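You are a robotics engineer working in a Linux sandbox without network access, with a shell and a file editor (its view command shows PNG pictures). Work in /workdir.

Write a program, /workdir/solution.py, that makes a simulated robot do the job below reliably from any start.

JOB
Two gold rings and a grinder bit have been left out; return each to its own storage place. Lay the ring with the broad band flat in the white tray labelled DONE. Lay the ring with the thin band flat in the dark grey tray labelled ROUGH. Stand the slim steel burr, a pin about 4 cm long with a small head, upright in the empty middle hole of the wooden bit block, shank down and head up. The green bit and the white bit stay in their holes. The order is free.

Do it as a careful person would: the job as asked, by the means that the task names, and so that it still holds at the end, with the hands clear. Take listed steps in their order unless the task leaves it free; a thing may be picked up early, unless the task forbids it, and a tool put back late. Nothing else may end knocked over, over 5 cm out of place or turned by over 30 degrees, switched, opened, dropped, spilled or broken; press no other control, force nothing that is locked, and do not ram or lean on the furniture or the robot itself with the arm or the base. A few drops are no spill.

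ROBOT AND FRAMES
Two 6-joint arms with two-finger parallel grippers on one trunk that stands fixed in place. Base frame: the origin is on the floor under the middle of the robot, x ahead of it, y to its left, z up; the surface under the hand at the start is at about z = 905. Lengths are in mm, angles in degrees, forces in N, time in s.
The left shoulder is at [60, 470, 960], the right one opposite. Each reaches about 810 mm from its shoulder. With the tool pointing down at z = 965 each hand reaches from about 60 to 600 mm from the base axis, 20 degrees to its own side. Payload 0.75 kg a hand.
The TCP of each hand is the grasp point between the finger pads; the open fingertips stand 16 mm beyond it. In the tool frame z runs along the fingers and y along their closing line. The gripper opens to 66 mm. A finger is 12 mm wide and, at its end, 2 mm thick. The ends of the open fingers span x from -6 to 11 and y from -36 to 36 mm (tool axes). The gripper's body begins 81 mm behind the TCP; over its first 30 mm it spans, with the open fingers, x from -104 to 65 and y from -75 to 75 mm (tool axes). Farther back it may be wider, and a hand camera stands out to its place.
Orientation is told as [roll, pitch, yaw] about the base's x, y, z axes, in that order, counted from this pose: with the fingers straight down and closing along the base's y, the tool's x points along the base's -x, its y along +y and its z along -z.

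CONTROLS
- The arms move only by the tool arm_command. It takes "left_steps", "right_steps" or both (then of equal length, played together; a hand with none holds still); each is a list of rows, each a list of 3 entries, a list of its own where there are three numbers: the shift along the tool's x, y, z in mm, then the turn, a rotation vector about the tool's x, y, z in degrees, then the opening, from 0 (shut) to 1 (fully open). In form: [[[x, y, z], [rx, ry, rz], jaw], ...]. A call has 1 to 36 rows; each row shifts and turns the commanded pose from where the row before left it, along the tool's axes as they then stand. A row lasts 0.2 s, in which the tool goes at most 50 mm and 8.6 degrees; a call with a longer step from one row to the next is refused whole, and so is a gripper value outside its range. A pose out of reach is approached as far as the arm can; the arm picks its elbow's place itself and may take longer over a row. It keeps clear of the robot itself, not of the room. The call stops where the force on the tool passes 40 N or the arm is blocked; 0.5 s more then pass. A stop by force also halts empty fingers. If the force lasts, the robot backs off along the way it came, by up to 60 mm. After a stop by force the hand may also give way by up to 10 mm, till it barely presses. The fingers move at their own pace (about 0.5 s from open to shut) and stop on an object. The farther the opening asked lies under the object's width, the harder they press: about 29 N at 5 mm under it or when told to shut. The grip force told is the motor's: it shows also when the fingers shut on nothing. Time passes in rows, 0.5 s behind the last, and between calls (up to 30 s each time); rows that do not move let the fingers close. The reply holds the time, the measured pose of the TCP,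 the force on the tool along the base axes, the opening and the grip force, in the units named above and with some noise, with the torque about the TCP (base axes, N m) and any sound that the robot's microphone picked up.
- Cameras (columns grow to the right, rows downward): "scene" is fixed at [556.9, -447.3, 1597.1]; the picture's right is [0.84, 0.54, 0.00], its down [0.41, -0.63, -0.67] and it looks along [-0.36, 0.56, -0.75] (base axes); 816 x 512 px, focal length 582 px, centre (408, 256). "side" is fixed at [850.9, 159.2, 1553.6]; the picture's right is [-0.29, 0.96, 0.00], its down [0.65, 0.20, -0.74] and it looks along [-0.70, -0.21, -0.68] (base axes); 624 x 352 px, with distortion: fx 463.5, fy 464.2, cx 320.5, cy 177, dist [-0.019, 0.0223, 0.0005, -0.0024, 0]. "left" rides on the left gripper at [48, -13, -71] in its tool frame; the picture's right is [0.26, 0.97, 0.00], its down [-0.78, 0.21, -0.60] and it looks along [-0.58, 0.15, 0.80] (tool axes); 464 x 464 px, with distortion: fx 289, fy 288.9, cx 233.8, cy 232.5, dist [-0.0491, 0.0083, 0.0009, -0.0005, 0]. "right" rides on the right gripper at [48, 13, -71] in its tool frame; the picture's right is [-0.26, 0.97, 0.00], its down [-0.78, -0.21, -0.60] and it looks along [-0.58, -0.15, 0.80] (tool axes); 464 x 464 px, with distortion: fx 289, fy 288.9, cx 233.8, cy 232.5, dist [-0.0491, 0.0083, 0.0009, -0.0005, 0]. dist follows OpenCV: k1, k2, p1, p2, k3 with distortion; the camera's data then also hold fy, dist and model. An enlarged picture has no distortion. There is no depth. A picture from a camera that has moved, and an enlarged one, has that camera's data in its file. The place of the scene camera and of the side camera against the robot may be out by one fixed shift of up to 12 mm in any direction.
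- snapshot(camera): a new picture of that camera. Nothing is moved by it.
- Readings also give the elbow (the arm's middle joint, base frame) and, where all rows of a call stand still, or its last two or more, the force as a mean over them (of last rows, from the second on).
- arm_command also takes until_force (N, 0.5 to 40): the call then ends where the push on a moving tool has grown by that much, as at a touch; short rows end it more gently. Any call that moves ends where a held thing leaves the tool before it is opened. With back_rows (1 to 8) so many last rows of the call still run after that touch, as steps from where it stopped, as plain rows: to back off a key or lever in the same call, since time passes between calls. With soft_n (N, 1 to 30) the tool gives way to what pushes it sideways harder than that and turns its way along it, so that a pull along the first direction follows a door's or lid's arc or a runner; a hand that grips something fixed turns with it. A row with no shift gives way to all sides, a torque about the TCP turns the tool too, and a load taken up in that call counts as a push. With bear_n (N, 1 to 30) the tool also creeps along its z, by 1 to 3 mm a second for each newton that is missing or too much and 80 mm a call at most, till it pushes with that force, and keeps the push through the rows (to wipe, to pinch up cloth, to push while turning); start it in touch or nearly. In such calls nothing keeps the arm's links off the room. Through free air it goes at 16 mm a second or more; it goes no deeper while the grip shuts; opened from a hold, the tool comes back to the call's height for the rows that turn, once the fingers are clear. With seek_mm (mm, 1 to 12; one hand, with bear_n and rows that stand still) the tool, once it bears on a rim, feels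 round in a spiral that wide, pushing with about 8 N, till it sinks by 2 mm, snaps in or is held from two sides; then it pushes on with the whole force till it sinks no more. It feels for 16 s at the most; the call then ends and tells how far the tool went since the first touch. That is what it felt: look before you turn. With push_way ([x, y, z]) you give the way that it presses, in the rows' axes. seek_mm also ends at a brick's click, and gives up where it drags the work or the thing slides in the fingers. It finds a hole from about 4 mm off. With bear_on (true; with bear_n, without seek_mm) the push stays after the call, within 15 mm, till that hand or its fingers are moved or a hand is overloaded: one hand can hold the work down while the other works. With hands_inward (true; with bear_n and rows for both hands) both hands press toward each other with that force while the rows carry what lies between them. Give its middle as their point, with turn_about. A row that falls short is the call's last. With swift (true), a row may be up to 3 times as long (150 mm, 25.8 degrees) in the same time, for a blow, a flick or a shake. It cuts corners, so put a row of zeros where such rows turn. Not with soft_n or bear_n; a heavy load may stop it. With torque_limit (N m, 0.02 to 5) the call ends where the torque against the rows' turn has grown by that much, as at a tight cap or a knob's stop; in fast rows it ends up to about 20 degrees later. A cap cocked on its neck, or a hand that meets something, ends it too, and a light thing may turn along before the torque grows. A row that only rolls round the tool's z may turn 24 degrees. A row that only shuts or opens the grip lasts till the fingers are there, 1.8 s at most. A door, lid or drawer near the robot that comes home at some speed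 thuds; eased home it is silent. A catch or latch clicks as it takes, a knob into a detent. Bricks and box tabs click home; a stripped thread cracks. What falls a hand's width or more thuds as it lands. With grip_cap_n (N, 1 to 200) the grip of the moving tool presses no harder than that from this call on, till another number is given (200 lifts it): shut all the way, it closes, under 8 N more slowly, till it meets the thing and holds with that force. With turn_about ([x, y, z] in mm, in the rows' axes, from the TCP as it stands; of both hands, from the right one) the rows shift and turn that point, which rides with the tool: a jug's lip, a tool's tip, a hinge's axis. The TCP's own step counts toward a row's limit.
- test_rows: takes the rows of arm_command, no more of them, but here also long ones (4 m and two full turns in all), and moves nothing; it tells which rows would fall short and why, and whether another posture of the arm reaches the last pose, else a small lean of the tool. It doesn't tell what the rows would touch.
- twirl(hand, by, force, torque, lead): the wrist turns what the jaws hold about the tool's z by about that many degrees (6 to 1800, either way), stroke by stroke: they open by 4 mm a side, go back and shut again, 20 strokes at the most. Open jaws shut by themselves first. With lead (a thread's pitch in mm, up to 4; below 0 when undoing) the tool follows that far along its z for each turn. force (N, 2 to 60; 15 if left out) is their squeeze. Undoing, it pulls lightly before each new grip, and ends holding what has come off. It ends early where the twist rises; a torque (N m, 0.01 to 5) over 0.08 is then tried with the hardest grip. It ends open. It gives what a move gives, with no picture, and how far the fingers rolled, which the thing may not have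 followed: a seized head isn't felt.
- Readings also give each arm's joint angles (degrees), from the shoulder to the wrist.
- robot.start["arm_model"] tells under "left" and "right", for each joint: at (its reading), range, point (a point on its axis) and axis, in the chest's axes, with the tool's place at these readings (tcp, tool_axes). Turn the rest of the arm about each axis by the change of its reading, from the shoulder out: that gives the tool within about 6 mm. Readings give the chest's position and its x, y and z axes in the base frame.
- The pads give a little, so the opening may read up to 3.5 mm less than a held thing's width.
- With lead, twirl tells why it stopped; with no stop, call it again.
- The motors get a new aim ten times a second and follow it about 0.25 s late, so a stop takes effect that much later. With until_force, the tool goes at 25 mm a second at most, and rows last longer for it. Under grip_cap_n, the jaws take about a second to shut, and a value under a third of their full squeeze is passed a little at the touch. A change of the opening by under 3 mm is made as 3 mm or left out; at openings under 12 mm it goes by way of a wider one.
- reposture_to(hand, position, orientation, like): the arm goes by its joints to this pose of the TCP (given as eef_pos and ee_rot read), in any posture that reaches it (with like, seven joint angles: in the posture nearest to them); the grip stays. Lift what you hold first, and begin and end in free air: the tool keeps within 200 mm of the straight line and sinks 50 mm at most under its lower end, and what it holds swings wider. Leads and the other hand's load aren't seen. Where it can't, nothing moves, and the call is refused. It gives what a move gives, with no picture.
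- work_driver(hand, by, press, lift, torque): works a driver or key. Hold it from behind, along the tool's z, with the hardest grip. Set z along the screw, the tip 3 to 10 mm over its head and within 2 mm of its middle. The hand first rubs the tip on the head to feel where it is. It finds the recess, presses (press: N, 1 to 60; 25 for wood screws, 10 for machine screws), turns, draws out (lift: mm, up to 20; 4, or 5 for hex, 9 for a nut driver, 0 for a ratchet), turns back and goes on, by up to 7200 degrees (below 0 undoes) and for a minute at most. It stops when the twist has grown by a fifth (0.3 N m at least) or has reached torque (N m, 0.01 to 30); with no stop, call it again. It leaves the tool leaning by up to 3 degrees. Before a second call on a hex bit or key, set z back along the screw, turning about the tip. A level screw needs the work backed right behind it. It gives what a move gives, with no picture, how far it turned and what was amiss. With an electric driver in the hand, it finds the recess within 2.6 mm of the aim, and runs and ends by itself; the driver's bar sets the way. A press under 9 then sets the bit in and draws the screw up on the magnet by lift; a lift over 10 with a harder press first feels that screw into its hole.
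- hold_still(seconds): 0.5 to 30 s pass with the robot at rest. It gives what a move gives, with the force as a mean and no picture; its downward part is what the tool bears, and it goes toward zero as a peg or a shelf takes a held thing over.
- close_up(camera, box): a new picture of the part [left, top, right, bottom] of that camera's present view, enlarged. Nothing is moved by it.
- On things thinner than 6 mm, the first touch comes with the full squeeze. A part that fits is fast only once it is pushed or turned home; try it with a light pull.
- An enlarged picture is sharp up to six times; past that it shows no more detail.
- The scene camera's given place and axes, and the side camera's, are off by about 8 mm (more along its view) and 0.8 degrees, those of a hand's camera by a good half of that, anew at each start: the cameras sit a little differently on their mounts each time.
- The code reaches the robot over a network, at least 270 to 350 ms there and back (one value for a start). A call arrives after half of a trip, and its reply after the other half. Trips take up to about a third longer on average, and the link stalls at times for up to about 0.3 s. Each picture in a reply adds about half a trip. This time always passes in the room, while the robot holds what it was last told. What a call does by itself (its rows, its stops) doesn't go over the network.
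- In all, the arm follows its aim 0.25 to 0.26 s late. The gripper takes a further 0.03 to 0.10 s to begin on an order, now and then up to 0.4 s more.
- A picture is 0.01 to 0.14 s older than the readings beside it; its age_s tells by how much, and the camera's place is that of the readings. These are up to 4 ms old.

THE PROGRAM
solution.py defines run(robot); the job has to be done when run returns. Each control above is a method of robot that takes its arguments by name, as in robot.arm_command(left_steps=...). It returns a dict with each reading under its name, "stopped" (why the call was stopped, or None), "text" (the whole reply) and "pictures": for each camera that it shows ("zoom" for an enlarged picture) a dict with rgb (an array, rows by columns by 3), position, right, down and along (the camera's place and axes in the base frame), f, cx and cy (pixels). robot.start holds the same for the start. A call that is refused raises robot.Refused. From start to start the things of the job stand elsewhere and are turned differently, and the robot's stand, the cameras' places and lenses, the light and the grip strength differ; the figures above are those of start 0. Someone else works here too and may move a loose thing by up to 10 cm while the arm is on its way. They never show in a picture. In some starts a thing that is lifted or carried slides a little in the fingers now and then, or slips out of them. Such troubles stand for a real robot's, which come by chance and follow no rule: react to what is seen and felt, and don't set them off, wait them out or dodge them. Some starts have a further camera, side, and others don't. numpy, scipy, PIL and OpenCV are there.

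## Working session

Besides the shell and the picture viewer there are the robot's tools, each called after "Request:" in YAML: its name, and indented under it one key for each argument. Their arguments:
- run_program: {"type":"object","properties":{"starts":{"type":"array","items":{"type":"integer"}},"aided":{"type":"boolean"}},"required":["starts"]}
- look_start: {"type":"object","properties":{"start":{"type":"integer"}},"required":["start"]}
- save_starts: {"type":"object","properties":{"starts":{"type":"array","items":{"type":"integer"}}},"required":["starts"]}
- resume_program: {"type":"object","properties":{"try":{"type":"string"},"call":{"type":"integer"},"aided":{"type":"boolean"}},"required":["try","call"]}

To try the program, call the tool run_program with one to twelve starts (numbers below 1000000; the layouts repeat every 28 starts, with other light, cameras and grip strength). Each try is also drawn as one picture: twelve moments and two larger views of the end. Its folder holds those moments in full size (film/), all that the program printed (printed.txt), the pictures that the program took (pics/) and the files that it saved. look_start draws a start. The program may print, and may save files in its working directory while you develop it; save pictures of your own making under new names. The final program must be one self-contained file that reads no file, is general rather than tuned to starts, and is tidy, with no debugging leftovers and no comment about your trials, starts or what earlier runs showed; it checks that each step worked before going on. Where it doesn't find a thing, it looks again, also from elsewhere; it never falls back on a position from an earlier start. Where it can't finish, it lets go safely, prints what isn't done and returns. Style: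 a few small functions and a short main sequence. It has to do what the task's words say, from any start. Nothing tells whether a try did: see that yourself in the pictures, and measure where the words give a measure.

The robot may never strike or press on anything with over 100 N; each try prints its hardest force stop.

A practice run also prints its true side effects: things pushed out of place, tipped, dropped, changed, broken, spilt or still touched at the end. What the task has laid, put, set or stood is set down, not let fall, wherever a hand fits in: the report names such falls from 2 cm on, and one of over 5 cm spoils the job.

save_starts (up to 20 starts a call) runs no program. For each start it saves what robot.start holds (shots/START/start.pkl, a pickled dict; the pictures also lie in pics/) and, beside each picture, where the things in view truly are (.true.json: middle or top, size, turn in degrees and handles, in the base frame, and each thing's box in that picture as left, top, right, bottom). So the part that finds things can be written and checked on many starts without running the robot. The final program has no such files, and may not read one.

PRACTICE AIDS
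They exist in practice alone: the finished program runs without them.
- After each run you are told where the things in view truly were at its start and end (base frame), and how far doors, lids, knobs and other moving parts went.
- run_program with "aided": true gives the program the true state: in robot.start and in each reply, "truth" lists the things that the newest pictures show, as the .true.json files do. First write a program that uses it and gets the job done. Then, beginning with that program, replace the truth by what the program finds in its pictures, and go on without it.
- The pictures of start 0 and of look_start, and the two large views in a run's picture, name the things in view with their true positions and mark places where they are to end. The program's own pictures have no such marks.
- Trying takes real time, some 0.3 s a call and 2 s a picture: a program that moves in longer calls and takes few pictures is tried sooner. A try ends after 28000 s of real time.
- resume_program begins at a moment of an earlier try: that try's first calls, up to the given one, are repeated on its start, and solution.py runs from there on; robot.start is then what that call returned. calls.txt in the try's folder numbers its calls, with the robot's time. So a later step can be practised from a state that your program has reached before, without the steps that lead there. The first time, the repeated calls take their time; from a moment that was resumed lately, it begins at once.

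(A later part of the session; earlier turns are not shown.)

Request:
run_program:
  starts: [555555,41,123456,70013,45,42]
  aided: true

```text
start 555555: the program ran to its end; ended at 570 s after 288 calls; force stops 0; side effects: grinder/cap is still touched; picture: runs/023_start555555/film.png
truly, at the start (base frame, mm): broad cast ring middle [274.0, 124.0, 908.0], turned -82.0 degrees; white ring tray top [403.0, 293.0, 908.0], turned 138.0 degrees; rough ring middle [364.0, -15.0, 907.0], turned -164.0 degrees; grey ring tray top [440.0, 0.0, 908.0], turned 90.0 degrees; steel burr bit middle [339.0, -100.0, 908.0], turned 90.0 degrees; bit block middle hole top [314.0, -254.0, 915.0], turned 33.0 degrees; white felt bob middle [339.0, -238.0, 935.0], turned 33.0 degrees; green rubber point middle [290.0, -271.0, 936.0], turned 33.0 degrees; wooden bit block middle [314.0, -254.0, 915.0], turned 33.0 degrees; grey ring tray middle [440.0, 0.0, 913.0], turned 90.0 degrees; white ring tray middle [403.0, 293.0, 913.0], turned 138.0 degrees; wooden ring stick middle [518.0, 60.0, 916.0], turned 94.0 degrees; blow gun trigger middle [522.0, -213.0, 914.0], turned to -0.0 degrees (shut 0.0, open 14.0); blue blow gun middle [546.0, -185.0, 914.0], turned 90.0 degrees; red rouge bar middle [600.0, -10.0, 916.0], turned 100.0 degrees; yellow polishing cloth middle [602.0, 202.0, 906.0], its own corners [[690.0, 118.0, 906.0], [686.0, 285.0, 907.0], [519.0, 283.0, 908.0], [522.0, 117.0, 906.0]], 100% lying open
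truly, at the end (base frame, mm): broad cast ring middle [274.0, 124.0, 908.0], turned -82.0 degrees; white ring tray top [403.0, 293.0, 908.0], turned 138.0 degrees; rough ring middle [364.0, -15.0, 907.0], turned -164.0 degrees; grey ring tray top [440.0, 0.0, 908.0], turned 90.0 degrees; steel burr bit middle [315.0, -244.0, 944.0], turned -113.0 degrees; bit block middle hole top [315.0, -247.0, 915.0], turned 33.0 degrees; white felt bob middle [340.0, -232.0, 935.0], turned 33.0 degrees; green rubber point middle [292.0, -263.0, 935.0], turned 33.0 degrees; wooden bit block middle [315.0, -247.0, 915.0], turned 33.0 degrees; blow gun trigger middle [522.0, -213.0, 914.0], turned to -0.0 degrees (shut 0.0, open 14.0); blue blow gun middle [546.0, -185.0, 914.0], turned 90.0 degrees; white ring tray middle [403.0, 293.0, 913.0], turned 138.0 degrees; grey ring tray middle [440.0, 0.0, 913.0], turned 90.0 degrees; blue blow gun hose middle [618.0, -298.0, 910.0]; bench scale tare button middle [534.0, 525.0, 924.0], slid to -0.0 (shut 0.0, open 2.0); wooden ring stick middle [518.0, 60.0, 916.0], turned 94.0 degrees
truly, parts that move: blow gun trigger turns from 0 (shut) to 14 (open) degrees: -0 at the start, -0 to -0 on the way, -0 at the end; red air cock turns from 0 (shut) to 90 (open) degrees: 90 at the start, 90 to 90 on the way, 90 at the end; bench scale tare button slides from 0 (shut) to 2 (open) mm: -0 at the start, -0 to -0 on the way, -0 at the end; press ram slides from 0 (shut) to 42 (open) mm: 0 at the start, 0 to 0 on the way, 0 at the end

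start 41: the program ran to its end; ended at 591 s after 315 calls; force stops 0; side effects: grinder/cap is still touched; picture: runs/023_start41/film.png
truly, at the start (base frame, mm): broad cast ring middle [323.0, 107.0, 908.0], turned 80.0 degrees; white ring tray top [394.0, 267.0, 908.0], turned 153.0 degrees; rough ring middle [272.0, -48.0, 907.0], turned 133.0 degrees; grey ring tray top [391.0, 2.0, 908.0], turned -85.0 degrees; steel burr bit middle [339.0, -100.0, 908.0], turned 90.0 degrees; bit block middle hole top [395.0, -288.0, 915.0], turned -41.0 degrees; green rubber point middle [372.0, -270.0, 936.0], turned -41.0 degrees; white felt bob middle [418.0, -308.0, 935.0], turned -41.0 degrees; wooden bit block middle [395.0, -288.0, 915.0], turned -41.0 degrees; grey ring tray middle [391.0, 2.0, 913.0], turned -85.0 degrees; white ring tray middle [394.0, 267.0, 913.0], turned 153.0 degrees; blow gun trigger middle [522.0, -213.0, 914.0], turned to -0.0 degrees (shut 0.0, open 14.0); blue blow gun middle [546.0, -185.0, 914.0], turned 90.0 degrees; wooden ring stick middle [518.0, 60.0, 916.0], turned 94.0 degrees; red rouge bar middle [600.0, -10.0, 916.0], turned 100.0 degrees; blue blow gun hose middle [618.0, -298.0, 910.0]
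truly, at the end (base frame, mm): broad cast ring middle [323.0, 107.0, 908.0], turned 80.0 degrees; white ring tray top [394.0, 267.0, 908.0], turned 153.0 degrees; rough ring middle [272.0, -48.0, 907.0], turned 133.0 degrees; grey ring tray top [391.0, 2.0, 908.0], turned -85.0 degrees; steel burr bit middle [402.0, -282.0, 938.0], turned 178.0 degrees; bit block middle hole top [401.0, -283.0, 915.0], turned -41.0 degrees; green rubber point middle [378.0, -266.0, 935.0], turned -41.0 degrees; white felt bob middle [424.0, -302.0, 935.0], turned -41.0 degrees; wooden bit block middle [401.0, -283.0, 915.0], turned -41.0 degrees; blow gun trigger middle [522.0, -213.0, 914.0], turned to -0.0 degrees (shut 0.0, open 14.0); blue blow gun middle [546.0, -185.0, 914.0], turned 90.0 degrees; blue blow gun hose middle [618.0, -298.0, 910.0]; white ring tray middle [394.0, 267.0, 913.0], turned 153.0 degrees; grey ring tray middle [391.0, 2.0, 913.0], turned -85.0 degrees; steel ring peg middle [650.0, -100.0, 947.0], turned 90.0 degrees; red rouge bar middle [600.0, -10.0, 916.0], turned 100.0 degrees
truly, parts that move: blow gun trigger turns from 0 (shut) to 14 (open) degrees: -0 at the start, -0 to -0 on the way, -0 at the end; bench scale tare button slides from 0 (shut) to 2 (open) mm: -0 at the start, -0 to -0 on the way, -0 at the end; red air cock turns from 0 (shut) to 90 (open) degrees: 90 at the start, 90 to 90 on the way, 90 at the end

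start 123456: the program ran to its end; ended at 402 s after 206 calls; force stops 0; side effects: grinder/cap is still touched; picture: runs/023_start123456/film.png
truly, at the start (base frame, mm): broad cast ring middle [348.0, 95.0, 908.0], turned -103.0 degrees; white ring tray top [352.0, 249.0, 908.0], turned 132.0 degrees; rough ring middle [336.0, -53.0, 907.0], turned -91.0 degrees; grey ring tray top [432.0, 7.0, 908.0], turned 2.0 degrees; steel burr bit middle [389.0, -100.0, 908.0], turned 90.0 degrees; bit block middle hole top [366.0, -191.0, 915.0], turned 107.0 degrees; white felt bob middle [357.0, -162.0, 935.0], turned 107.0 degrees; green rubber point middle [375.0, -218.0, 936.0], turned 107.0 degrees; wooden bit block middle [366.0, -191.0, 915.0], turned 107.0 degrees; white ring tray middle [352.0, 249.0, 913.0], turned 132.0 degrees; grey ring tray middle [432.0, 7.0, 913.0], turned 2.0 degrees; wooden ring stick middle [568.0, 60.0, 916.0], turned 94.0 degrees; blow gun trigger middle [572.0, -213.0, 914.0], turned to -0.0 degrees (shut 0.0, open 14.0); blue blow gun middle [596.0, -185.0, 914.0], turned 90.0 degrees; red rouge bar middle [650.0, -10.0, 916.0], turned 100.0 degrees; yellow polishing cloth middle [652.0, 203.0, 906.0], its own corners [[740.0, 118.0, 906.0], [736.0, 286.0, 907.0], [569.0, 284.0, 908.0], [572.0, 117.0, 906.0]], 100% lying open
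truly, at the end (base frame, mm): broad cast ring middle [348.0, 95.0, 908.0], turned -103.0 degrees; white ring tray top [352.0, 249.0, 908.0], turned 132.0 degrees; rough ring middle [336.0, -53.0, 907.0], turned -91.0 degrees; grey ring tray top [432.0, 7.0, 908.0], turned 2.0 degrees; steel burr bit middle [366.0, -189.0, 941.0], turned 140.0 degrees; bit block middle hole top [365.0, -189.0, 915.0], turned 107.0 degrees; green rubber point middle [375.0, -215.0, 935.0], turned 107.0 degrees; white felt bob middle [357.0, -160.0, 935.0], turned 107.0 degrees; wooden bit block middle [365.0, -189.0, 915.0], turned 107.0 degrees; grey ring tray middle [432.0, 7.0, 913.0], turned 2.0 degrees; blow gun trigger middle [572.0, -213.0, 914.0], turned to -0.0 degrees (shut 0.0, open 14.0); white ring tray middle [352.0, 249.0, 913.0], turned 132.0 degrees; blue blow gun middle [596.0, -185.0, 914.0], turned 90.0 degrees; wooden ring stick middle [568.0, 60.0, 916.0], turned 94.0 degrees; blue blow gun hose middle [668.0, -298.0, 910.0]; red rouge bar middle [650.0, -10.0, 916.0], turned 100.0 degrees
truly, parts that move: blow gun trigger turns from 0 (shut) to 14 (open) degrees: -0 at the start, -0 to -0 on the way, -0 at the end; red air cock turns from 0 (shut) to 90 (open) degrees: 90 at the start, 90 to 90 on the way, 90 at the end; bench scale tare button slides from 0 (shut) to 2 (open) mm: -0 at the start, -0 to -0 on the way, -0 at the end

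start 70013: the program ran to its end; ended at 515 s after 245 calls; force stops 0; side effects: none; picture: runs/023_start70013/film.png
truly, at the start (base frame, mm): broad cast ring middle [323.0, 107.0, 908.0], turned 80.0 degrees; white ring tray top [394.0, 267.0, 908.0], turned 153.0 degrees; rough ring middle [272.0, -48.0, 907.0], turned 133.0 degrees; grey ring tray top [391.0, 2.0, 908.0], turned -85.0 degrees; steel burr bit middle [339.0, -100.0, 908.0], turned 90.0 degrees; bit block middle hole top [395.0, -288.0, 915.0], turned -41.0 degrees; grey ring tray middle [391.0, 2.0, 913.0], turned -85.0 degrees; green rubber point middle [373.0, -270.0, 936.0], turned -41.0 degrees; white ring tray middle [394.0, 267.0, 913.0], turned 153.0 degrees; wooden bit block middle [395.0, -288.0, 915.0], turned -41.0 degrees; white felt bob middle [418.0, -307.0, 935.0], turned -41.0 degrees; wooden ring stick middle [518.0, 60.0, 916.0], turned 94.0 degrees; blow gun trigger middle [522.0, -213.0, 914.0], turned to -0.0 degrees (shut 0.0, open 14.0); blue blow gun middle [546.0, -185.0, 914.0], turned 90.0 degrees; red rouge bar middle [600.0, -10.0, 916.0], turned 100.0 degrees; yellow polishing cloth middle [602.0, 203.0, 906.0], its own corners [[690.0, 118.0, 906.0], [686.0, 286.0, 907.0], [519.0, 284.0, 908.0], [522.0, 117.0, 906.0]], 100% lying open
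truly, at the end (base frame, mm): broad cast ring middle [323.0, 107.0, 908.0], turned 80.0 degrees; white ring tray top [394.0, 267.0, 908.0], turned 153.0 degrees; rough ring middle [272.0, -48.0, 907.0], turned 133.0 degrees; grey ring tray top [391.0, 2.0, 908.0], turned -85.0 degrees; steel burr bit middle [298.0, -135.0, 907.0], turned 69.0 degrees; bit block middle hole top [412.0, -274.0, 915.0], turned -41.0 degrees; green rubber point middle [392.0, -254.0, 935.0], turned -41.0 degrees; grey ring tray middle [391.0, 2.0, 913.0], turned -85.0 degrees; wooden bit block middle [412.0, -274.0, 915.0], turned -41.0 degrees; white felt bob middle [435.0, -294.0, 935.0], turned -41.0 degrees; blow gun trigger middle [522.0, -213.0, 914.0], turned to -0.0 degrees (shut 0.0, open 14.0); blue blow gun middle [546.0, -185.0, 914.0], turned 90.0 degrees; white ring tray middle [394.0, 267.0, 913.0], turned 153.0 degrees; wooden ring stick middle [518.0, 60.0, 916.0], turned 94.0 degrees; red rouge bar middle [600.0, -10.0, 916.0], turned 100.0 degrees; steel ring peg middle [650.0, -100.0, 947.0], turned 90.0 degrees
truly, parts that move: blow gun trigger turns from 0 (shut) to 14 (open) degrees: -0 at the start, -0 to -0 on the way, -0 at the end; red air cock turns from 0 (shut) to 90 (open) degrees: 90 at the start, 90 to 90 on the way, 90 at the end; bench scale tare button slides from 0 (shut) to 2 (open) mm: -0 at the start, -0 to -0 on the way, -0 at the end

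start 45: the program ran to its end; ended at 595 s after 300 calls; force stops 0; side effects: none; picture: runs/023_start45/film.png
truly, at the start (base frame, mm): broad cast ring middle [303.0, 95.0, 908.0], turned -120.0 degrees; white ring tray top [341.0, 275.0, 908.0], turned 176.0 degrees; rough ring middle [247.0, -1.0, 907.0], turned -111.0 degrees; grey ring tray top [418.0, 57.0, 908.0], turned -97.0 degrees; steel burr bit middle [339.0, -100.0, 908.0], turned 90.0 degrees; bit block middle hole top [412.0, -195.0, 915.0], turned 149.0 degrees; white felt bob middle [386.0, -179.0, 935.0], turned 149.0 degrees; white ring tray middle [341.0, 275.0, 913.0], turned 176.0 degrees; grey ring tray middle [418.0, 57.0, 913.0], turned -97.0 degrees; wooden bit block middle [412.0, -195.0, 915.0], turned 149.0 degrees; green rubber point middle [437.0, -209.0, 936.0], turned 149.0 degrees; wooden ring stick middle [518.0, 60.0, 916.0], turned 94.0 degrees; blow gun trigger middle [522.0, -213.0, 914.0], turned to -0.0 degrees (shut 0.0, open 14.0); yellow polishing cloth middle [602.0, 202.0, 906.0], its own corners [[690.0, 118.0, 906.0], [686.0, 285.0, 907.0], [519.0, 283.0, 908.0], [522.0, 117.0, 906.0]], 100% lying open; blue blow gun middle [546.0, -185.0, 914.0], turned 90.0 degrees; red rouge bar middle [600.0, -10.0, 916.0], turned 100.0 degrees
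truly, at the end (base frame, mm): broad cast ring middle [303.0, 95.0, 908.0], turned -120.0 degrees; white ring tray top [341.0, 275.0, 908.0], turned 176.0 degrees; rough ring middle [247.0, -1.0, 907.0], turned -111.0 degrees; grey ring tray top [418.0, 57.0, 908.0], turned -97.0 degrees; steel burr bit middle [380.0, -132.0, 907.0], turned -112.0 degrees; bit block middle hole top [415.0, -192.0, 915.0], turned 149.0 degrees; white felt bob middle [390.0, -176.0, 935.0], turned 149.0 degrees; green rubber point middle [441.0, -206.0, 936.0], turned 149.0 degrees; wooden bit block middle [415.0, -192.0, 915.0], turned 149.0 degrees; blow gun trigger middle [522.0, -213.0, 914.0], turned to -0.0 degrees (shut 0.0, open 14.0); blue blow gun middle [546.0, -185.0, 914.0], turned 90.0 degrees; white ring tray middle [341.0, 275.0, 913.0], turned 176.0 degrees; blue blow gun hose middle [618.0, -298.0, 910.0]; grey ring tray middle [418.0, 57.0, 913.0], turned -97.0 degrees; wooden ring stick middle [518.0, 60.0, 916.0], turned 94.0 degrees; steel ring peg middle [650.0, -100.0, 947.0], turned 90.0 degrees
truly, parts that move: blow gun trigger turns from 0 (shut) to 14 (open) degrees: -0 at the start, -0 to -0 on the way, -0 at the end; red air cock turns from 0 (shut) to 90 (open) degrees: 90 at the start, 90 to 90 on the way, 90 at the end; bench scale tare button slides from 0 (shut) to 2 (open) mm: -0 at the start, -0 to -0 on the way, -0 at the end

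start 42: the program ran to its end; ended at 509 s after 202 calls; force stops 0; side effects: none; picture: runs/023_start42/film.png
truly, at the start (base frame, mm): broad cast ring middle [304.0, 95.0, 908.0], turned -17.0 degrees; white ring tray top [348.0, 253.0, 908.0], turned -113.0 degrees; rough ring middle [299.0, 51.0, 907.0], turned -94.0 degrees; grey ring tray top [440.0, 0.0, 908.0], turned 90.0 degrees; steel burr bit middle [339.0, -100.0, 908.0], turned 90.0 degrees; bit block middle hole top [362.0, -241.0, 915.0], turned 169.0 degrees; white felt bob middle [333.0, -235.0, 935.0], turned 169.0 degrees; green rubber point middle [391.0, -245.0, 936.0], turned 169.0 degrees; wooden bit block middle [362.0, -241.0, 915.0], turned 169.0 degrees; white ring tray middle [348.0, 253.0, 913.0], turned -113.0 degrees; grey ring tray middle [440.0, 0.0, 913.0], turned 90.0 degrees; wooden ring stick middle [518.0, 60.0, 916.0], turned 94.0 degrees; blow gun trigger middle [522.0, -213.0, 914.0], turned to -0.0 degrees (shut 0.0, open 14.0); blue blow gun middle [546.0, -185.0, 914.0], turned 90.0 degrees; red rouge bar middle [600.0, -10.0, 916.0], turned 100.0 degrees; yellow polishing cloth middle [602.0, 202.0, 906.0], its own corners [[690.0, 118.0, 906.0], [686.0, 285.0, 907.0], [519.0, 283.0, 908.0], [522.0, 117.0, 906.0]], 100% lying open
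truly, at the end (base frame, mm): broad cast ring middle [304.0, 95.0, 908.0], turned -17.0 degrees; white ring tray top [348.0, 253.0, 908.0], turned -113.0 degrees; rough ring middle [299.0, 51.0, 907.0], turned -94.0 degrees; grey ring tray top [440.0, 0.0, 908.0], turned 90.0 degrees; steel burr bit middle [440.0, -83.0, 907.0], turned -149.0 degrees; bit block middle hole top [362.0, -241.0, 915.0], turned 169.0 degrees; white ring tray middle [348.0, 253.0, 913.0], turned -113.0 degrees; white felt bob middle [333.0, -235.0, 935.0], turned 169.0 degrees; green rubber point middle [391.0, -245.0, 936.0], turned 169.0 degrees; wooden bit block middle [362.0, -241.0, 915.0], turned 169.0 degrees; grey ring tray middle [440.0, 0.0, 913.0], turned 90.0 degrees; red air cock middle [558.0, -520.0, 967.0], turned to 90.0 degrees (shut 0.0, open 90.0); blow gun trigger middle [522.0, -213.0, 914.0], turned to -0.0 degrees (shut 0.0, open 14.0); wooden ring stick middle [518.0, 60.0, 916.0], turned 94.0 degrees; blue blow gun middle [546.0, -185.0, 914.0], turned 90.0 degrees; blue blow gun hose middle [618.0, -298.0, 910.0]
truly, parts that move: blow gun trigger turns from 0 (shut) to 14 (open) degrees: -0 at the start, -0 to -0 on the way, -0 at the end; red air cock turns from 0 (shut) to 90 (open) degrees: 90 at the start, 90 to 90 on the way, 90 at the end; bench scale tare button slides from 0 (shut) to 2 (open) mm: -0 at the start, -0 to -0 on the way, -0 at the end; press ram slides from 0 (shut) to 42 (open) mm: 0 at the start, 0 to 0 on the way, 0 at the end; cotton polishing mop turns from 0 (shut) to 360 (open) degrees: 0 at the start, 0 to 0 on the way, 0 at the end
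```

```bash
cd /workdir; ls; ls runs | tail -20; wc -l dev/*.py; cat dev/job.py
```

```text
dev
dev_022
log.txt
out
pics
runs
shots
solution.py
start0
021_start50
021_start51
021_start53
021_start55
022_start123456
022_start314159
022_start41
022_start45
022_start5004
022_start51
022_start555555
022_start70013
022_start808080
022_start999001
023_start123456
023_start41
023_start42
023_start45
023_start555555
023_start70013
    23 dev/a10.py
    10 dev/a2.py
    76 dev/a3.py
    14 dev/a4.py
    21 dev/a5.py
    18 dev/a6.py
    20 dev/a7.py
    12 dev/a8.py
    16 dev/a9.py
    15 dev/b1.py
     8 dev/b10.py
    12 dev/b11.py
    12 dev/b12.py
    27 dev/b13.py
    14 dev/b2.py
    25 dev/b3.py
    16 dev/b4.py
    17 dev/b5.py
    18 dev/b6.py
    13 dev/b7.py
    14 dev/b8.py
    33 dev/b9.py
    74 dev/base.py
    17 dev/brief.py
    14 dev/c1.py
    71 dev/cell0.py
   425 dev/core.py
    30 dev/e1.py
    91 dev/e10.py
    22 dev/e11.py
    33 dev/e12.py
    19 dev/e2.py
    21 dev/e3.py
    25 dev/e4.py
    32 dev/e5.py
    72 dev/e6.py
    21 dev/e7.py
    33 dev/e8.py
    19 dev/e9.py
    12 dev/ed.py
    37 dev/exp_peck.py
    10 dev/f1.py
     7 dev/f2.py
    16 dev/f3.py
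    13 dev/f4.py
    17 dev/f5.py
    19 dev/g1.py
    13 dev/g2.py
    23 dev/g3.py
    16 dev/g4.py
    22 dev/g5.py
    34 dev/g6.py
    14 dev/g7.py
     9 dev/g8.py
     5 dev/g9.py
   480 dev/job.py
    25 dev/ld.py
    16 dev/mont.py
    11 dev/pick.py
    71 dev/rig.py
   210 dev/see.py
     8 dev/show.py
    55 dev/spot.py
    46 dev/spy.py
    14 dev/summ.py
     5 dev/tagged.py
  2661 total


# ---------------------------------------------------------------- planning

HIGH, LOW = 70.0, 35.0               # fingertip heights that clear everything, and all but the bits
SLANT = -38.0                        # lean of the grasp from which the burr can be turned upright
OPENINGS = {"broad ring": 34.0, "thin ring": 34.0, "burr": 22.0}
WIDTHS = {"broad ring": (14.0, 22.0), "thin ring": (14.0, 22.0), "burr": (0.7, 3.5)}
BOXES = {"tray": [(68, 0, 2, 50, 16), (-68, 0, 2, 50, 16), (0, 48, 70, 2, 16), (0, -48, 70, 2, 16)],
         "block": [(0, 0, 45, 20, 20), (30, 0, 5, 5, 52), (-30, 0, 5, 5, 52)],
         "ring": [(0, 0, 10, 10, 6)], "burr": [(0, 0, 19, 3, 6)]}      # middle, half size and top of each part
BODY = np.vstack([grid([-33, 0, 37], np.linspace(-78, 78, 14)).reshape(-1, 2) @ np.eye(3)[:2] - 91 * UP]
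                 + [[(x, y, z) for y in np.linspace(-31, 31, 6)]
                    for x, z in ((64, -87), (50, -87), (-55, -105), (-75, -112), (-95, -118), (-104, -134), (-112, -150))])


def room(poses, opening, things):
    """The least gap between the hand and these things."""
    fingers = [finger(opening, side).reshape(4, 4, 3) for side in (-1, 1)]
    body = np.vstack([BODY] + [np.linspace(f[k], f[k + 1], 6).reshape(-1, 3) for f in fingers for k in range(3)])
    points, gaps = np.vstack([pose[:3] + body @ tool_axes(*pose[3:]).T for pose in poses]), [100.0]
    for name, thing in things.items():
        local = (points - at_height(thing.place, 0)) @ turn(thing.heading * UP)
        for x, y, half_x, half_y, top in BOXES[kind(name)]:
            gaps.append(np.max(np.c_[np.abs(local[:, :2] - [x, y]) - [half_x, half_y], local[:, 2] - top], 1).min())
    return min(gaps)


def lifted(pose, height):
    return pose_at(pose, max(height, pose[2] - BENCH), *pose[3:])


def choices(hand, options, opening, things, least=0.0, over=HIGH):
    """Of some (cost, pose) options, those that have room and are in reach, the best first."""
    rated = [(cost, room([goal], opening, things), goal) for cost, goal in options]
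    for cost, gap, goal in sorted(rated, key=lambda r: r[0] + 3 * max(0.0, least + 12 - r[1])):
        if gap > least and hand.reaches(lifted(goal, over), goal):
            yield goal


def first(goals, purpose):
    for goal in goals:
        return goal
    raise Trouble(f"no way was found to {purpose}")


def outward(hand, point):
    return heading_of(point - hand.shoulder)


def grasp_pose(point, heading, lean, height=0.0):
    """The pose in which the fingers' lowest part is at this point."""
    rise = TIP_HALF * abs(np.sin(np.radians(lean)))
    return pose_at(point + way(heading) * np.clip(lean / 8.5, -4.5, 4.5), height + rise, heading, lean)


def grasps(hand, point, headings, leans):
    """Options for a grasp; an upright hand that faces away from its shoulder costs least."""
    ahead = outward(hand, point)
    return [(abs(lean) + abs(wrap(heading - ahead)) / 15, grasp_pose(point, ahead + wrap(heading - ahead), lean))
            for heading in headings for lean in leans]


def rise(hand, height=HIGH):
    if hand.tip[2] < BENCH + height - 5:
        above = lifted(hand.pose, height)
        if len(hand.route([above])) < 2:
            above[:3] -= 40 * way(outward(hand, hand.tip))
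        hand.move(above, 10.0)


def travel(hand, goal, height=HIGH, pace=30.0):
    """Up to a safe height, across, and down to the goal."""
    rise(hand, height)
    hand.move(lifted(goal, height), pace)
    if goal[2] < BENCH + height:
        hand.move(goal, 10.0)


# ---------------------------------------------------------------- finding

SURVEY = np.array([(200, 270, 0), (350, 330, 0), (350, 130, 0), (200, 70, 0), (300, 75, -40)])    # x, y, heading of the left hand
FINDERS = {"tray": trays_in, "block": blocks_in, "ring": rings_in, "burr": rods_in}
PAIRS = (("white tray", "grey tray"), ("broad ring", "thin ring"))                # the first has the greater trait


def kind(name):
    return name.split()[-1]


def apart(one, other):
    return np.linalg.norm((one.place - other.place)[:2])


class Cell:
    """The two hands, of which one works at a time, and what is known of the things."""

    def __init__(self, robot):
        self.hands, self.active, self.held = [Hand(robot, "left"), Hand(robot, "right")], None, None
        self.things, self.seen_by, self.views, self.surveys = {}, {}, [], 0

    def take(self, hand):
        """Park the other hand and let this one work."""
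        for other in self.hands:
            if other is not hand and self.active in (None, other):
                self.active = other
                travel(other, pose_at([260, 380 * other.side], 170, 0))
        self.active = hand
        if hand:
            hand.offset = np.zeros(3)
        return hand

    def others(self, name):
        return {other: thing for other, thing in self.things.items() if other != name}

    def nearest_hand(self, *names):
        places = [(self.things.get(name) or self.find(name)).place for name in names]
        return min(self.hands, key=lambda hand: max(np.linalg.norm(place - hand.shoulder) for place in places))

    def survey(self):
        """Photograph the bench with both hands, each time from other places; the first time, calibrate them."""
        self.views, aside = [], 25 * way(137 * self.surveys) * (self.surveys > 0)
        for hand in self.hands:
            rise(self.take(hand))
            hand.jaw, pictures = FULL_OPEN, []
            for x, y, heading in SURVEY * [1, hand.side, hand.side] + aside:
                travel(hand, pose_at([x, y], 170, heading))
                pictures.append(hand.shoot())
            if self.surveys == 0:
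                calibrate_mount(hand, [hand.view_of(picture) for picture in pictures])
                calibrate_bias(hand, [hand.view_of(picture) for picture in pictures[:4]])
            self.views += [keep('survey', hand.view_of(picture), hand=hand.name) for picture in pictures]
        self.surveys += 1
        say('SURVEY', self.surveys)

    def is_new(self, name, thing):
        """Is this something else than the other things that are known?"""
        size = {"tray": 80, "ring": 30}.get(kind(name), 0)
        return all(apart(thing, other) > size for key, other in self.others(name).items() if kind(key) == kind(name))

    def leads(self, name):
        """The likeliest few places of a thing, going by the last survey."""
        found, leads = [], []
        for view in self.views:
            found += FINDERS[kind(name)](view, np.array([370, view.place[1]]), np.array([160, 230]))
        for thing in sorted(found, key=lambda thing: -thing.score):
            if self.is_new(name, thing) and all(apart(thing, lead) > 30 for lead in leads):
                leads.append(thing._replace(place=at_height(thing.place, 0)))
        say(' leads', name, [(round(float(t.score), 2), *t.place[:2].round().tolist()) for t in leads[:5]])
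        return leads[:4]

    def guesses(self, name):
        yield from [self.things[name]] if name in self.things else self.leads(name)
        for _ in range(2):
            self.survey()
            yield from self.leads(name)

    def inspect(self, name, hand):
        """Look closely at where a thing is thought to be; gives it, or None."""
        guess, (short, height) = self.things[name], (55, 120) if kind(name) == "tray" else (90, HIGH)
        ahead, far = outward(hand, guess.place), np.linalg.norm((guess.place - hand.shoulder)[:2])
        rise(self.take(hand))
        hand.jaw = FULL_OPEN
        travel(hand, pose_at(hand.shoulder + min(far - short, 520) * way(ahead), height, ahead))
        if kind(name) == "tray":
            found = trays_in(keep('close', hand.view_of(hand.shoot()), name=name, guess=tuple(guess)), guess.place, 100)
        elif kind(name) == "ring":
            found = [ring for ring in [ring_in(keep('close', hand.close_up(guess.place, 45), name=name, guess=tuple(guess)), guess, 30)] if ring.score > 0.55]
        elif name == "block":
            view = keep('close', hand.close_up(at_height(guess.place, 25), 75), name=name, guess=tuple(guess))
            found = [block._replace(trait=head_above(view, middle_hole(view, block))) for block in blocks_in(view, guess.place, 30)]
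        else:
            found = burrs_in(keep('close', hand.close_up(guess.place, 55), name=name, guess=tuple(guess)), guess.place, 30)
        return next((thing._replace(place=at_height(thing.place, 0)) for thing in found if self.is_new(name, thing)), None)

    def find(self, name, hand=None):
        """See a thing afresh, looking for it elsewhere if it has gone. Of a pair, the traits tell which is which."""
        for self.things[name] in self.guesses(name):
            thing = self.inspect(name, hand or self.nearest_hand(name))
            say(' find', name, self.active.name, shown(name, thing))
            if thing:
                self.things[name], self.seen_by[name] = thing, self.active
                break
            del self.things[name]
        else:
            raise Trouble(f"the {name} is nowhere to be seen")
        for one, other in PAIRS:
            if {one, other} <= self.things.keys() and self.things[one].trait < self.things[other].trait:
                for known in (self.things, self.seen_by):
                    known[one], known[other] = known[other], known[one]
                raise Trouble(f"the {one} was taken for the {other}")
        return thing

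    def find_with_neighbours(self, name, hand=None):
        """The hands place things a little differently, so what stands close must be seen by the same one."""
        thing, hand = self.find(name, hand), self.active
        for other, neighbour in self.others(name).items():
            if kind(other) in ("tray", "block") and apart(thing, neighbour) < 130 and self.seen_by.get(other) is not hand:
                self.find(other, hand)
        return thing

    def sight(self, hand, name, within):
        """Measure a ring or the burr again from the pose of the grasp."""
        guess = self.things[name]
        view = keep('sight', hand.close_up(guess.place, within + (22 if name == "burr" else 14)), name=name, guess=tuple(guess))
        thing = (burr_in if name == "burr" else ring_in)(view, guess, within)
        say('  sight', name, shown(name, thing))
        if thing.score < (0.44 if name == "burr" else 0.55):
            raise Trouble(f"the {name} is not lying where it was")
        self.things[name] = thing._replace(place=hit(view.place, thing.place - view.place, BENCH), trait=guess.trait)
        return self.things[name]


# ---------------------------------------------------------------- handling

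def pick(cell, hand, name, goal):
    """Straddle the thing, rest the fingertips beside it, check by sight, and grip."""
    thing = cell.things[name]
    turned, lean = goal[3] - thing.heading, goal[4]
    travel(cell.take(hand), lifted(goal, HIGH))
    thing = cell.sight(hand, name, 25.0)
    hand.grip(OPENINGS[name])
    for height in (14.0, 6.0, 6.0, 6.0, 6.0):
        hand.move(grasp_pose(thing.place, thing.heading + turned, lean, height), 6.0)
        hand.touch(goal[2])
        if abs(hand.tip[2] - goal[2]) > 12:
            raise Trouble(f"the fingers do not find the surface beside the {name}")
        hand.offset = hand.offset + (goal[2] - hand.tip[2]) * UP
        thing = cell.sight(hand, name, 10.0)
        goal = grasp_pose(thing.place, thing.heading + turned, lean)
        miss = np.abs((hand.tip - goal[:3]) @ turn(goal[3] * UP))
        say('  miss', miss, hand.offset, goal[3] - hand.angles[0])
        if miss[0] < (1.2 if lean == SLANT else 2.0) and miss[1] < 3.0:
            break
        hand.nod(hand.tip[2] + 6.0)
    else:
        raise Trouble(f"the fingers do not settle beside the {name}")
    hand.grip(0.0)
    say('  opening', hand.opening)
    if not WIDTHS[name][0] < hand.opening < WIDTHS[name][1]:
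        hand.grip(OPENINGS[name])
        raise Trouble(f"the {name} was not gripped")
    cell.held = name, goal
    return thing


def put_down(cell, hand, goal, height=HIGH):
    """Carry the held thing to the goal, lower it till it rests, and let go."""
    name = cell.held[0]
    travel(hand, lifted(goal, goal[2] - BENCH + 17.0), height, 15.0)
    hand.touch(goal[2])
    if abs(hand.tip[2] - goal[2]) > 10:
        raise Trouble(f"the {name} does not come to rest where it should")
    cell.things[name] = cell.things[name]._replace(place=at_height(hand.tip, 0))
    hand.grip(OPENINGS[name] - 4.0)
    cell.held = None
    hand.move(lifted(hand.pose, LOW), 10.0)


def recover(cell, hand):
    """After some trouble, put back what is still held and rise clear."""
    try:
        if cell.held and hand.holding:
            put_down(cell, hand, cell.held[1])
    except Trouble:
        hand.grip(OPENINGS[cell.held[0]] if cell.held else FULL_OPEN)
    if cell.held:
        cell.things[cell.held[0]] = cell.things[cell.held[0]]._replace(place=at_height(hand.tip, 0))
    cell.held = None


def carry_height(cell, hand, goal):
    """Low, unless something stands in the way."""
    steps = between([lifted(hand.pose, LOW), lifted(goal, LOW)], 15.0, 15.0)
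    return LOW if room(steps, hand.opening, cell.others(cell.held[0])) > 10 else HIGH


# ---------------------------------------------------------------- the rings

def ring_is_home(cell, ring, tray):
    ring, tray = cell.things[ring], cell.things[tray]
    return bool(np.all(np.abs((ring.place - tray.place) @ turn(tray.heading * UP))[:2] < [60, 40]))


def tray_pose(cell, hand, ring, tray):
    """Where the hand sets the ring down: as near the tray's middle and as upright as it can."""
    place, heading = cell.things[tray][1:3]
    spots = [(np.hypot(x, y) / 3, place + x * way(heading) + y * way(heading + 90)) for x in (-32, -16, 0, 16, 32) for y in (-12, 0, 12)]
    options = [(far + lean, grasp_pose(spot, outward(hand, spot), lean, TRAY_FLOOR)) for far, spot in spots for lean in (0.0, 12.0, 24.0, 36.0)]
    return first(choices(hand, options, OPENINGS[ring], cell.others(ring), 3.0), f"reach into the {tray}")


def lay_ring(cell, ring, tray):
    """Bring a ring a step nearer to lying in its tray; true once it is seen there."""
    hand = cell.nearest_hand(ring, tray)
    cell.find(tray, hand)
    cell.find_with_neighbours(ring, hand)
    if ring_is_home(cell, ring, tray):
        return True
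    goal = tray_pose(cell, cell.take(hand), ring, tray)
    options = grasps(hand, cell.things[ring].place, range(0, 360, 15), (0.0, 12.0, 24.0))
    pick(cell, hand, ring, first(choices(hand, options, OPENINGS[ring], cell.others(ring), -3.0), f"grasp the {ring}"))
    put_down(cell, hand, goal, carry_height(cell, hand, goal))
    return False


# ---------------------------------------------------------------- the burr

def slanted_grasps(cell, hand, burr, least):
    return choices(hand, grasps(hand, burr.place, [burr.heading], [SLANT]), OPENINGS["burr"], cell.others("burr"), least)


def reposition_burr(cell, hand):
    """Lay the burr where the right hand has the reach and the room to take it at a slant."""
    burr, right, others = cell.things["burr"], cell.hands[1], cell.others("burr")
    options = grasps(hand, burr.place, [burr.heading, burr.heading + 180], (0.0, 12.0, -12.0, 24.0, -24.0))
    grasp = first(choices(hand, options, OPENINGS["burr"], others, -3.0), "grasp the burr")
    turned = grasp[3] - burr.heading
    spots = [(np.linalg.norm(spot - burr.place[:2]) / 5 + abs(wrap(heading - burr.heading)) / 5, spot, heading)
             for spot in grid(range(320, 421, 20), range(-380, 1, 20)).reshape(-1, 2) for heading in range(0, 360, 20)]

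    def suitable():
        for _, spot, heading in sorted(spots, key=lambda s: s[0]):
            place = at_height(spot, 0)
            rolled = [Thing(0, place + 15 * way(outward(right, place)), heading + off) for off in (0, -15, 15)]
            if room([pose_at(place, 0, heading + 90)], 40.0, others) > 15 and all(any(True for _ in slanted_grasps(cell, right, r, 15.0)) for r in rolled):
                yield from choices(hand, grasps(hand, place, [heading + turned], [grasp[4]]), OPENINGS["burr"], others, 10.0)

    goal = first(suitable(), "lay the burr within reach")
    say('  reposition', grasp, goal)
    pick(cell, hand, "burr", grasp)
    put_down(cell, hand, goal, carry_height(cell, hand, goal))


class Pin:
    """The held burr: its shank's direction and end, from the fingertips in tool axes."""

    def __init__(self, hand, burr):
        self.hand, flat = hand, [1, 0, 1]
        self.shank = unit(hand.axes.T @ -(way(burr.heading) + 0.05 * UP) * flat)
        self.end = hand.axes.T @ (burr.place + 1.5 * UP - 19 * way(burr.heading) - hand.tip) * flat
        self.lean = np.degrees(np.arctan2(self.shank[0], self.shank[2])) + 2.0

    @property
    def point(self):
        return self.hand.tip + self.hand.axes @ self.end

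    def measure(self, view, within):
        found = shank_end_in(view, self.end, self.shank, within)
        say('  end', found.place, round(found.score, 2))
        if found.score < 0.45:
            raise Trouble("the burr's shank is not where it should be")
        self.end = found.place

    def pose(self, point, heading):
        """The hand's pose in which the burr is upright with its end at this point."""
        return np.r_[point - tool_axes(heading, self.lean) @ self.end, heading, self.lean]

    def level(self, height):
        """The fingertips' height when the end is at this one."""
        return height + self.hand.tip[2] - self.point[2]

    def landing(self, height):
        """Where the end comes down when the shoulder alone moves."""
        axis = self.hand.chain.pose(self.hand.joints)[2][3:, 1]
        return hit(self.point, np.cross(axis, self.point - self.hand.shoulder), height)


def see_hole(hand, around, within):
    view = keep('hole', hand.close_up(around, within + 8), P=around)
    hole = hole_in(view, around, within)
    say('  hole', hole.place, round(hole.score, 2))
    if hole.score < 0.55:
        raise Trouble("the block's empty hole is not in sight")
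    return hole.place, view


def gauge_hole(hand, pin, block, heading):
    """Sight the hole from two heights, then feel the block's top beside it."""
    hole, sights = middle_hole(keep('wide', hand.close_up(at_height(block.place, 35), 85), block=tuple(block)), block), []
    for height in (45.0, 20.0):
        hand.move(pin.pose(hole + height * UP, heading), 12.0)
        hole, view = see_hole(hand, hole, 14.0)
        sights.append((view.place, unit(hole - view.place)))
    pin.measure(keep('pin', hand.close_up(pin.point, 13.0)), (6.0, 2.0))
    hole = nearest_to(sights)
    hand.move(pin.pose(hole + 6 * way(heading + 90) + 8 * UP, heading), 5.0)
    hand.touch(pin.level(hole[2]), 2.0, 10.0)
    say('  triang', hole, 'touch', pin.point)
    return hit(*sights[-1], pin.point[2])


def peck(hand, pin, hole, heading):
    """Line the shank up over the hole and lower it, again and again till it slips in."""
    start = hole
    for beyond in (0.3, 0.9, -0.3, 0.3, 1.4, 0.6, -0.8, 0.0, 1.0):
        hand.nod(pin.level(hole[2] + 6.0))
        hole, view = see_hole(hand, hole, 5.0)
        if np.linalg.norm(hole - start) > 14:
            raise Trouble("the block is being pushed away")
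        if np.linalg.norm(pin.point - hole) < 9:
            pin.measure(view, (1.5, 1.5))
        for _ in range(8):
            miss = pin.landing(hole[2]) - hole - beyond * way(heading)
            if np.linalg.norm(miss) < 0.45:
                break
            hand.shift((hole[2] + 6.0 - pin.point[2]) * UP - miss, 3.0)
        hand.touch(pin.level(hole[2]), 2.0, 5.0)
        say('  peck', beyond, (pin.point - hole) @ turn(heading * UP), tr())
        if pin.point[2] < hole[2] - 3.5:
            return hole
        hole = hit(view.place, hole - view.place, (hole[2] + pin.point[2]) / 2)
    raise Trouble("the burr does not go into the hole")


def insert_burr(cell, hand, grasp):
    pin, block = Pin(hand, pick(cell, hand, "burr", grasp)), cell.things["block"]
    hand.move(lifted(hand.pose, 25.0), 8.0)
    pin.measure(keep('lifted', hand.close_up(pin.point, 13.0)), (7.0, 4.0))
    hand.offset = np.zeros(3)
    hole, ahead = at_height(block.place, BLOCK_TOP), outward(hand, block.place)
    headings = [(abs(off), ahead + wrap(block.heading + side + off - ahead)) for side in (-90, 90) for off in range(-35, 36, 5)]
    options = [(off / 2 + max(0, 45 - abs(heading - ahead)) / 2 + abs(heading - ahead) / 30, pin.pose(hole, heading))
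               for off, heading in headings]
    heading = first(choices(hand, options, 13.0, cell.others("burr"), 1.0, HIGH + 15), "reach the hole")[3]
    say('  heading', heading, 'ahead', ahead, 'block', block.heading)
    travel(hand, pin.pose(hole + 45 * UP, heading), HIGH + 5, 12.0)
    hole = peck(hand, pin, gauge_hole(hand, pin, block, heading), heading)
    say('  in', pin.point - hole, tr())
    hand.grip(13.0)
    cell.held = None
    cell.things["burr"] = Thing(0.0, at_height(hole, 0))
    hand.shift(5 * UP - 18 * way(heading), 5.0)


def stand_burr(cell):
    """Bring the burr a step nearer to standing in the block; true once it is seen there."""
    right = cell.hands[1]
    block = cell.find("block", right)
    if block.trait > 0.45 and "burr" in cell.things and apart(block, cell.things["burr"]) < 40:
        return True
    burr, hand = cell.find_with_neighbours("burr"), cell.seen_by["burr"]
    grasp = next(slanted_grasps(cell, right, burr, 5.0), None) if hand is right else None
    if grasp is None:
        reposition_burr(cell, hand)
    else:
        insert_burr(cell, right, grasp)
    return False


# ---------------------------------------------------------------- the job

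def persist(cell, step, tries):
    """Repeat a step until it tells that it is done; gives the last trouble if it never does."""
    reason = "it was not seen in its place"
    for _ in range(tries):
        try:
            if step():
                return None
        except Trouble as trouble:
            reason = str(trouble)
            say('TROUBLE', trouble, tr())
            recover(cell, cell.active)
    return reason


def run(robot):
    cell = Cell(robot)
    jobs = {"the broad ring is not in the white tray": lambda: lay_ring(cell, "broad ring", "white tray"),
            "the thin ring is not in the grey tray": lambda: lay_ring(cell, "thin ring", "grey tray"),
            "the burr does not stand in the block": lambda: stand_burr(cell)}
    persist(cell, lambda: cell.survey() or True, 2)
    for name in (*PAIRS[0], *PAIRS[1], "block", "burr"):
        persist(cell, lambda: cell.find(name), 1)
    for _ in range(2):
        reasons = {lack: say('JOB', lack) or persist(cell, step, 6) for lack, step in jobs.items()}
    persist(cell, lambda: cell.take(None) or True, 2)
    for lack, reason in reasons.items():
        if reason:
            print(f"Not done: {lack} ({reason}).")
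```

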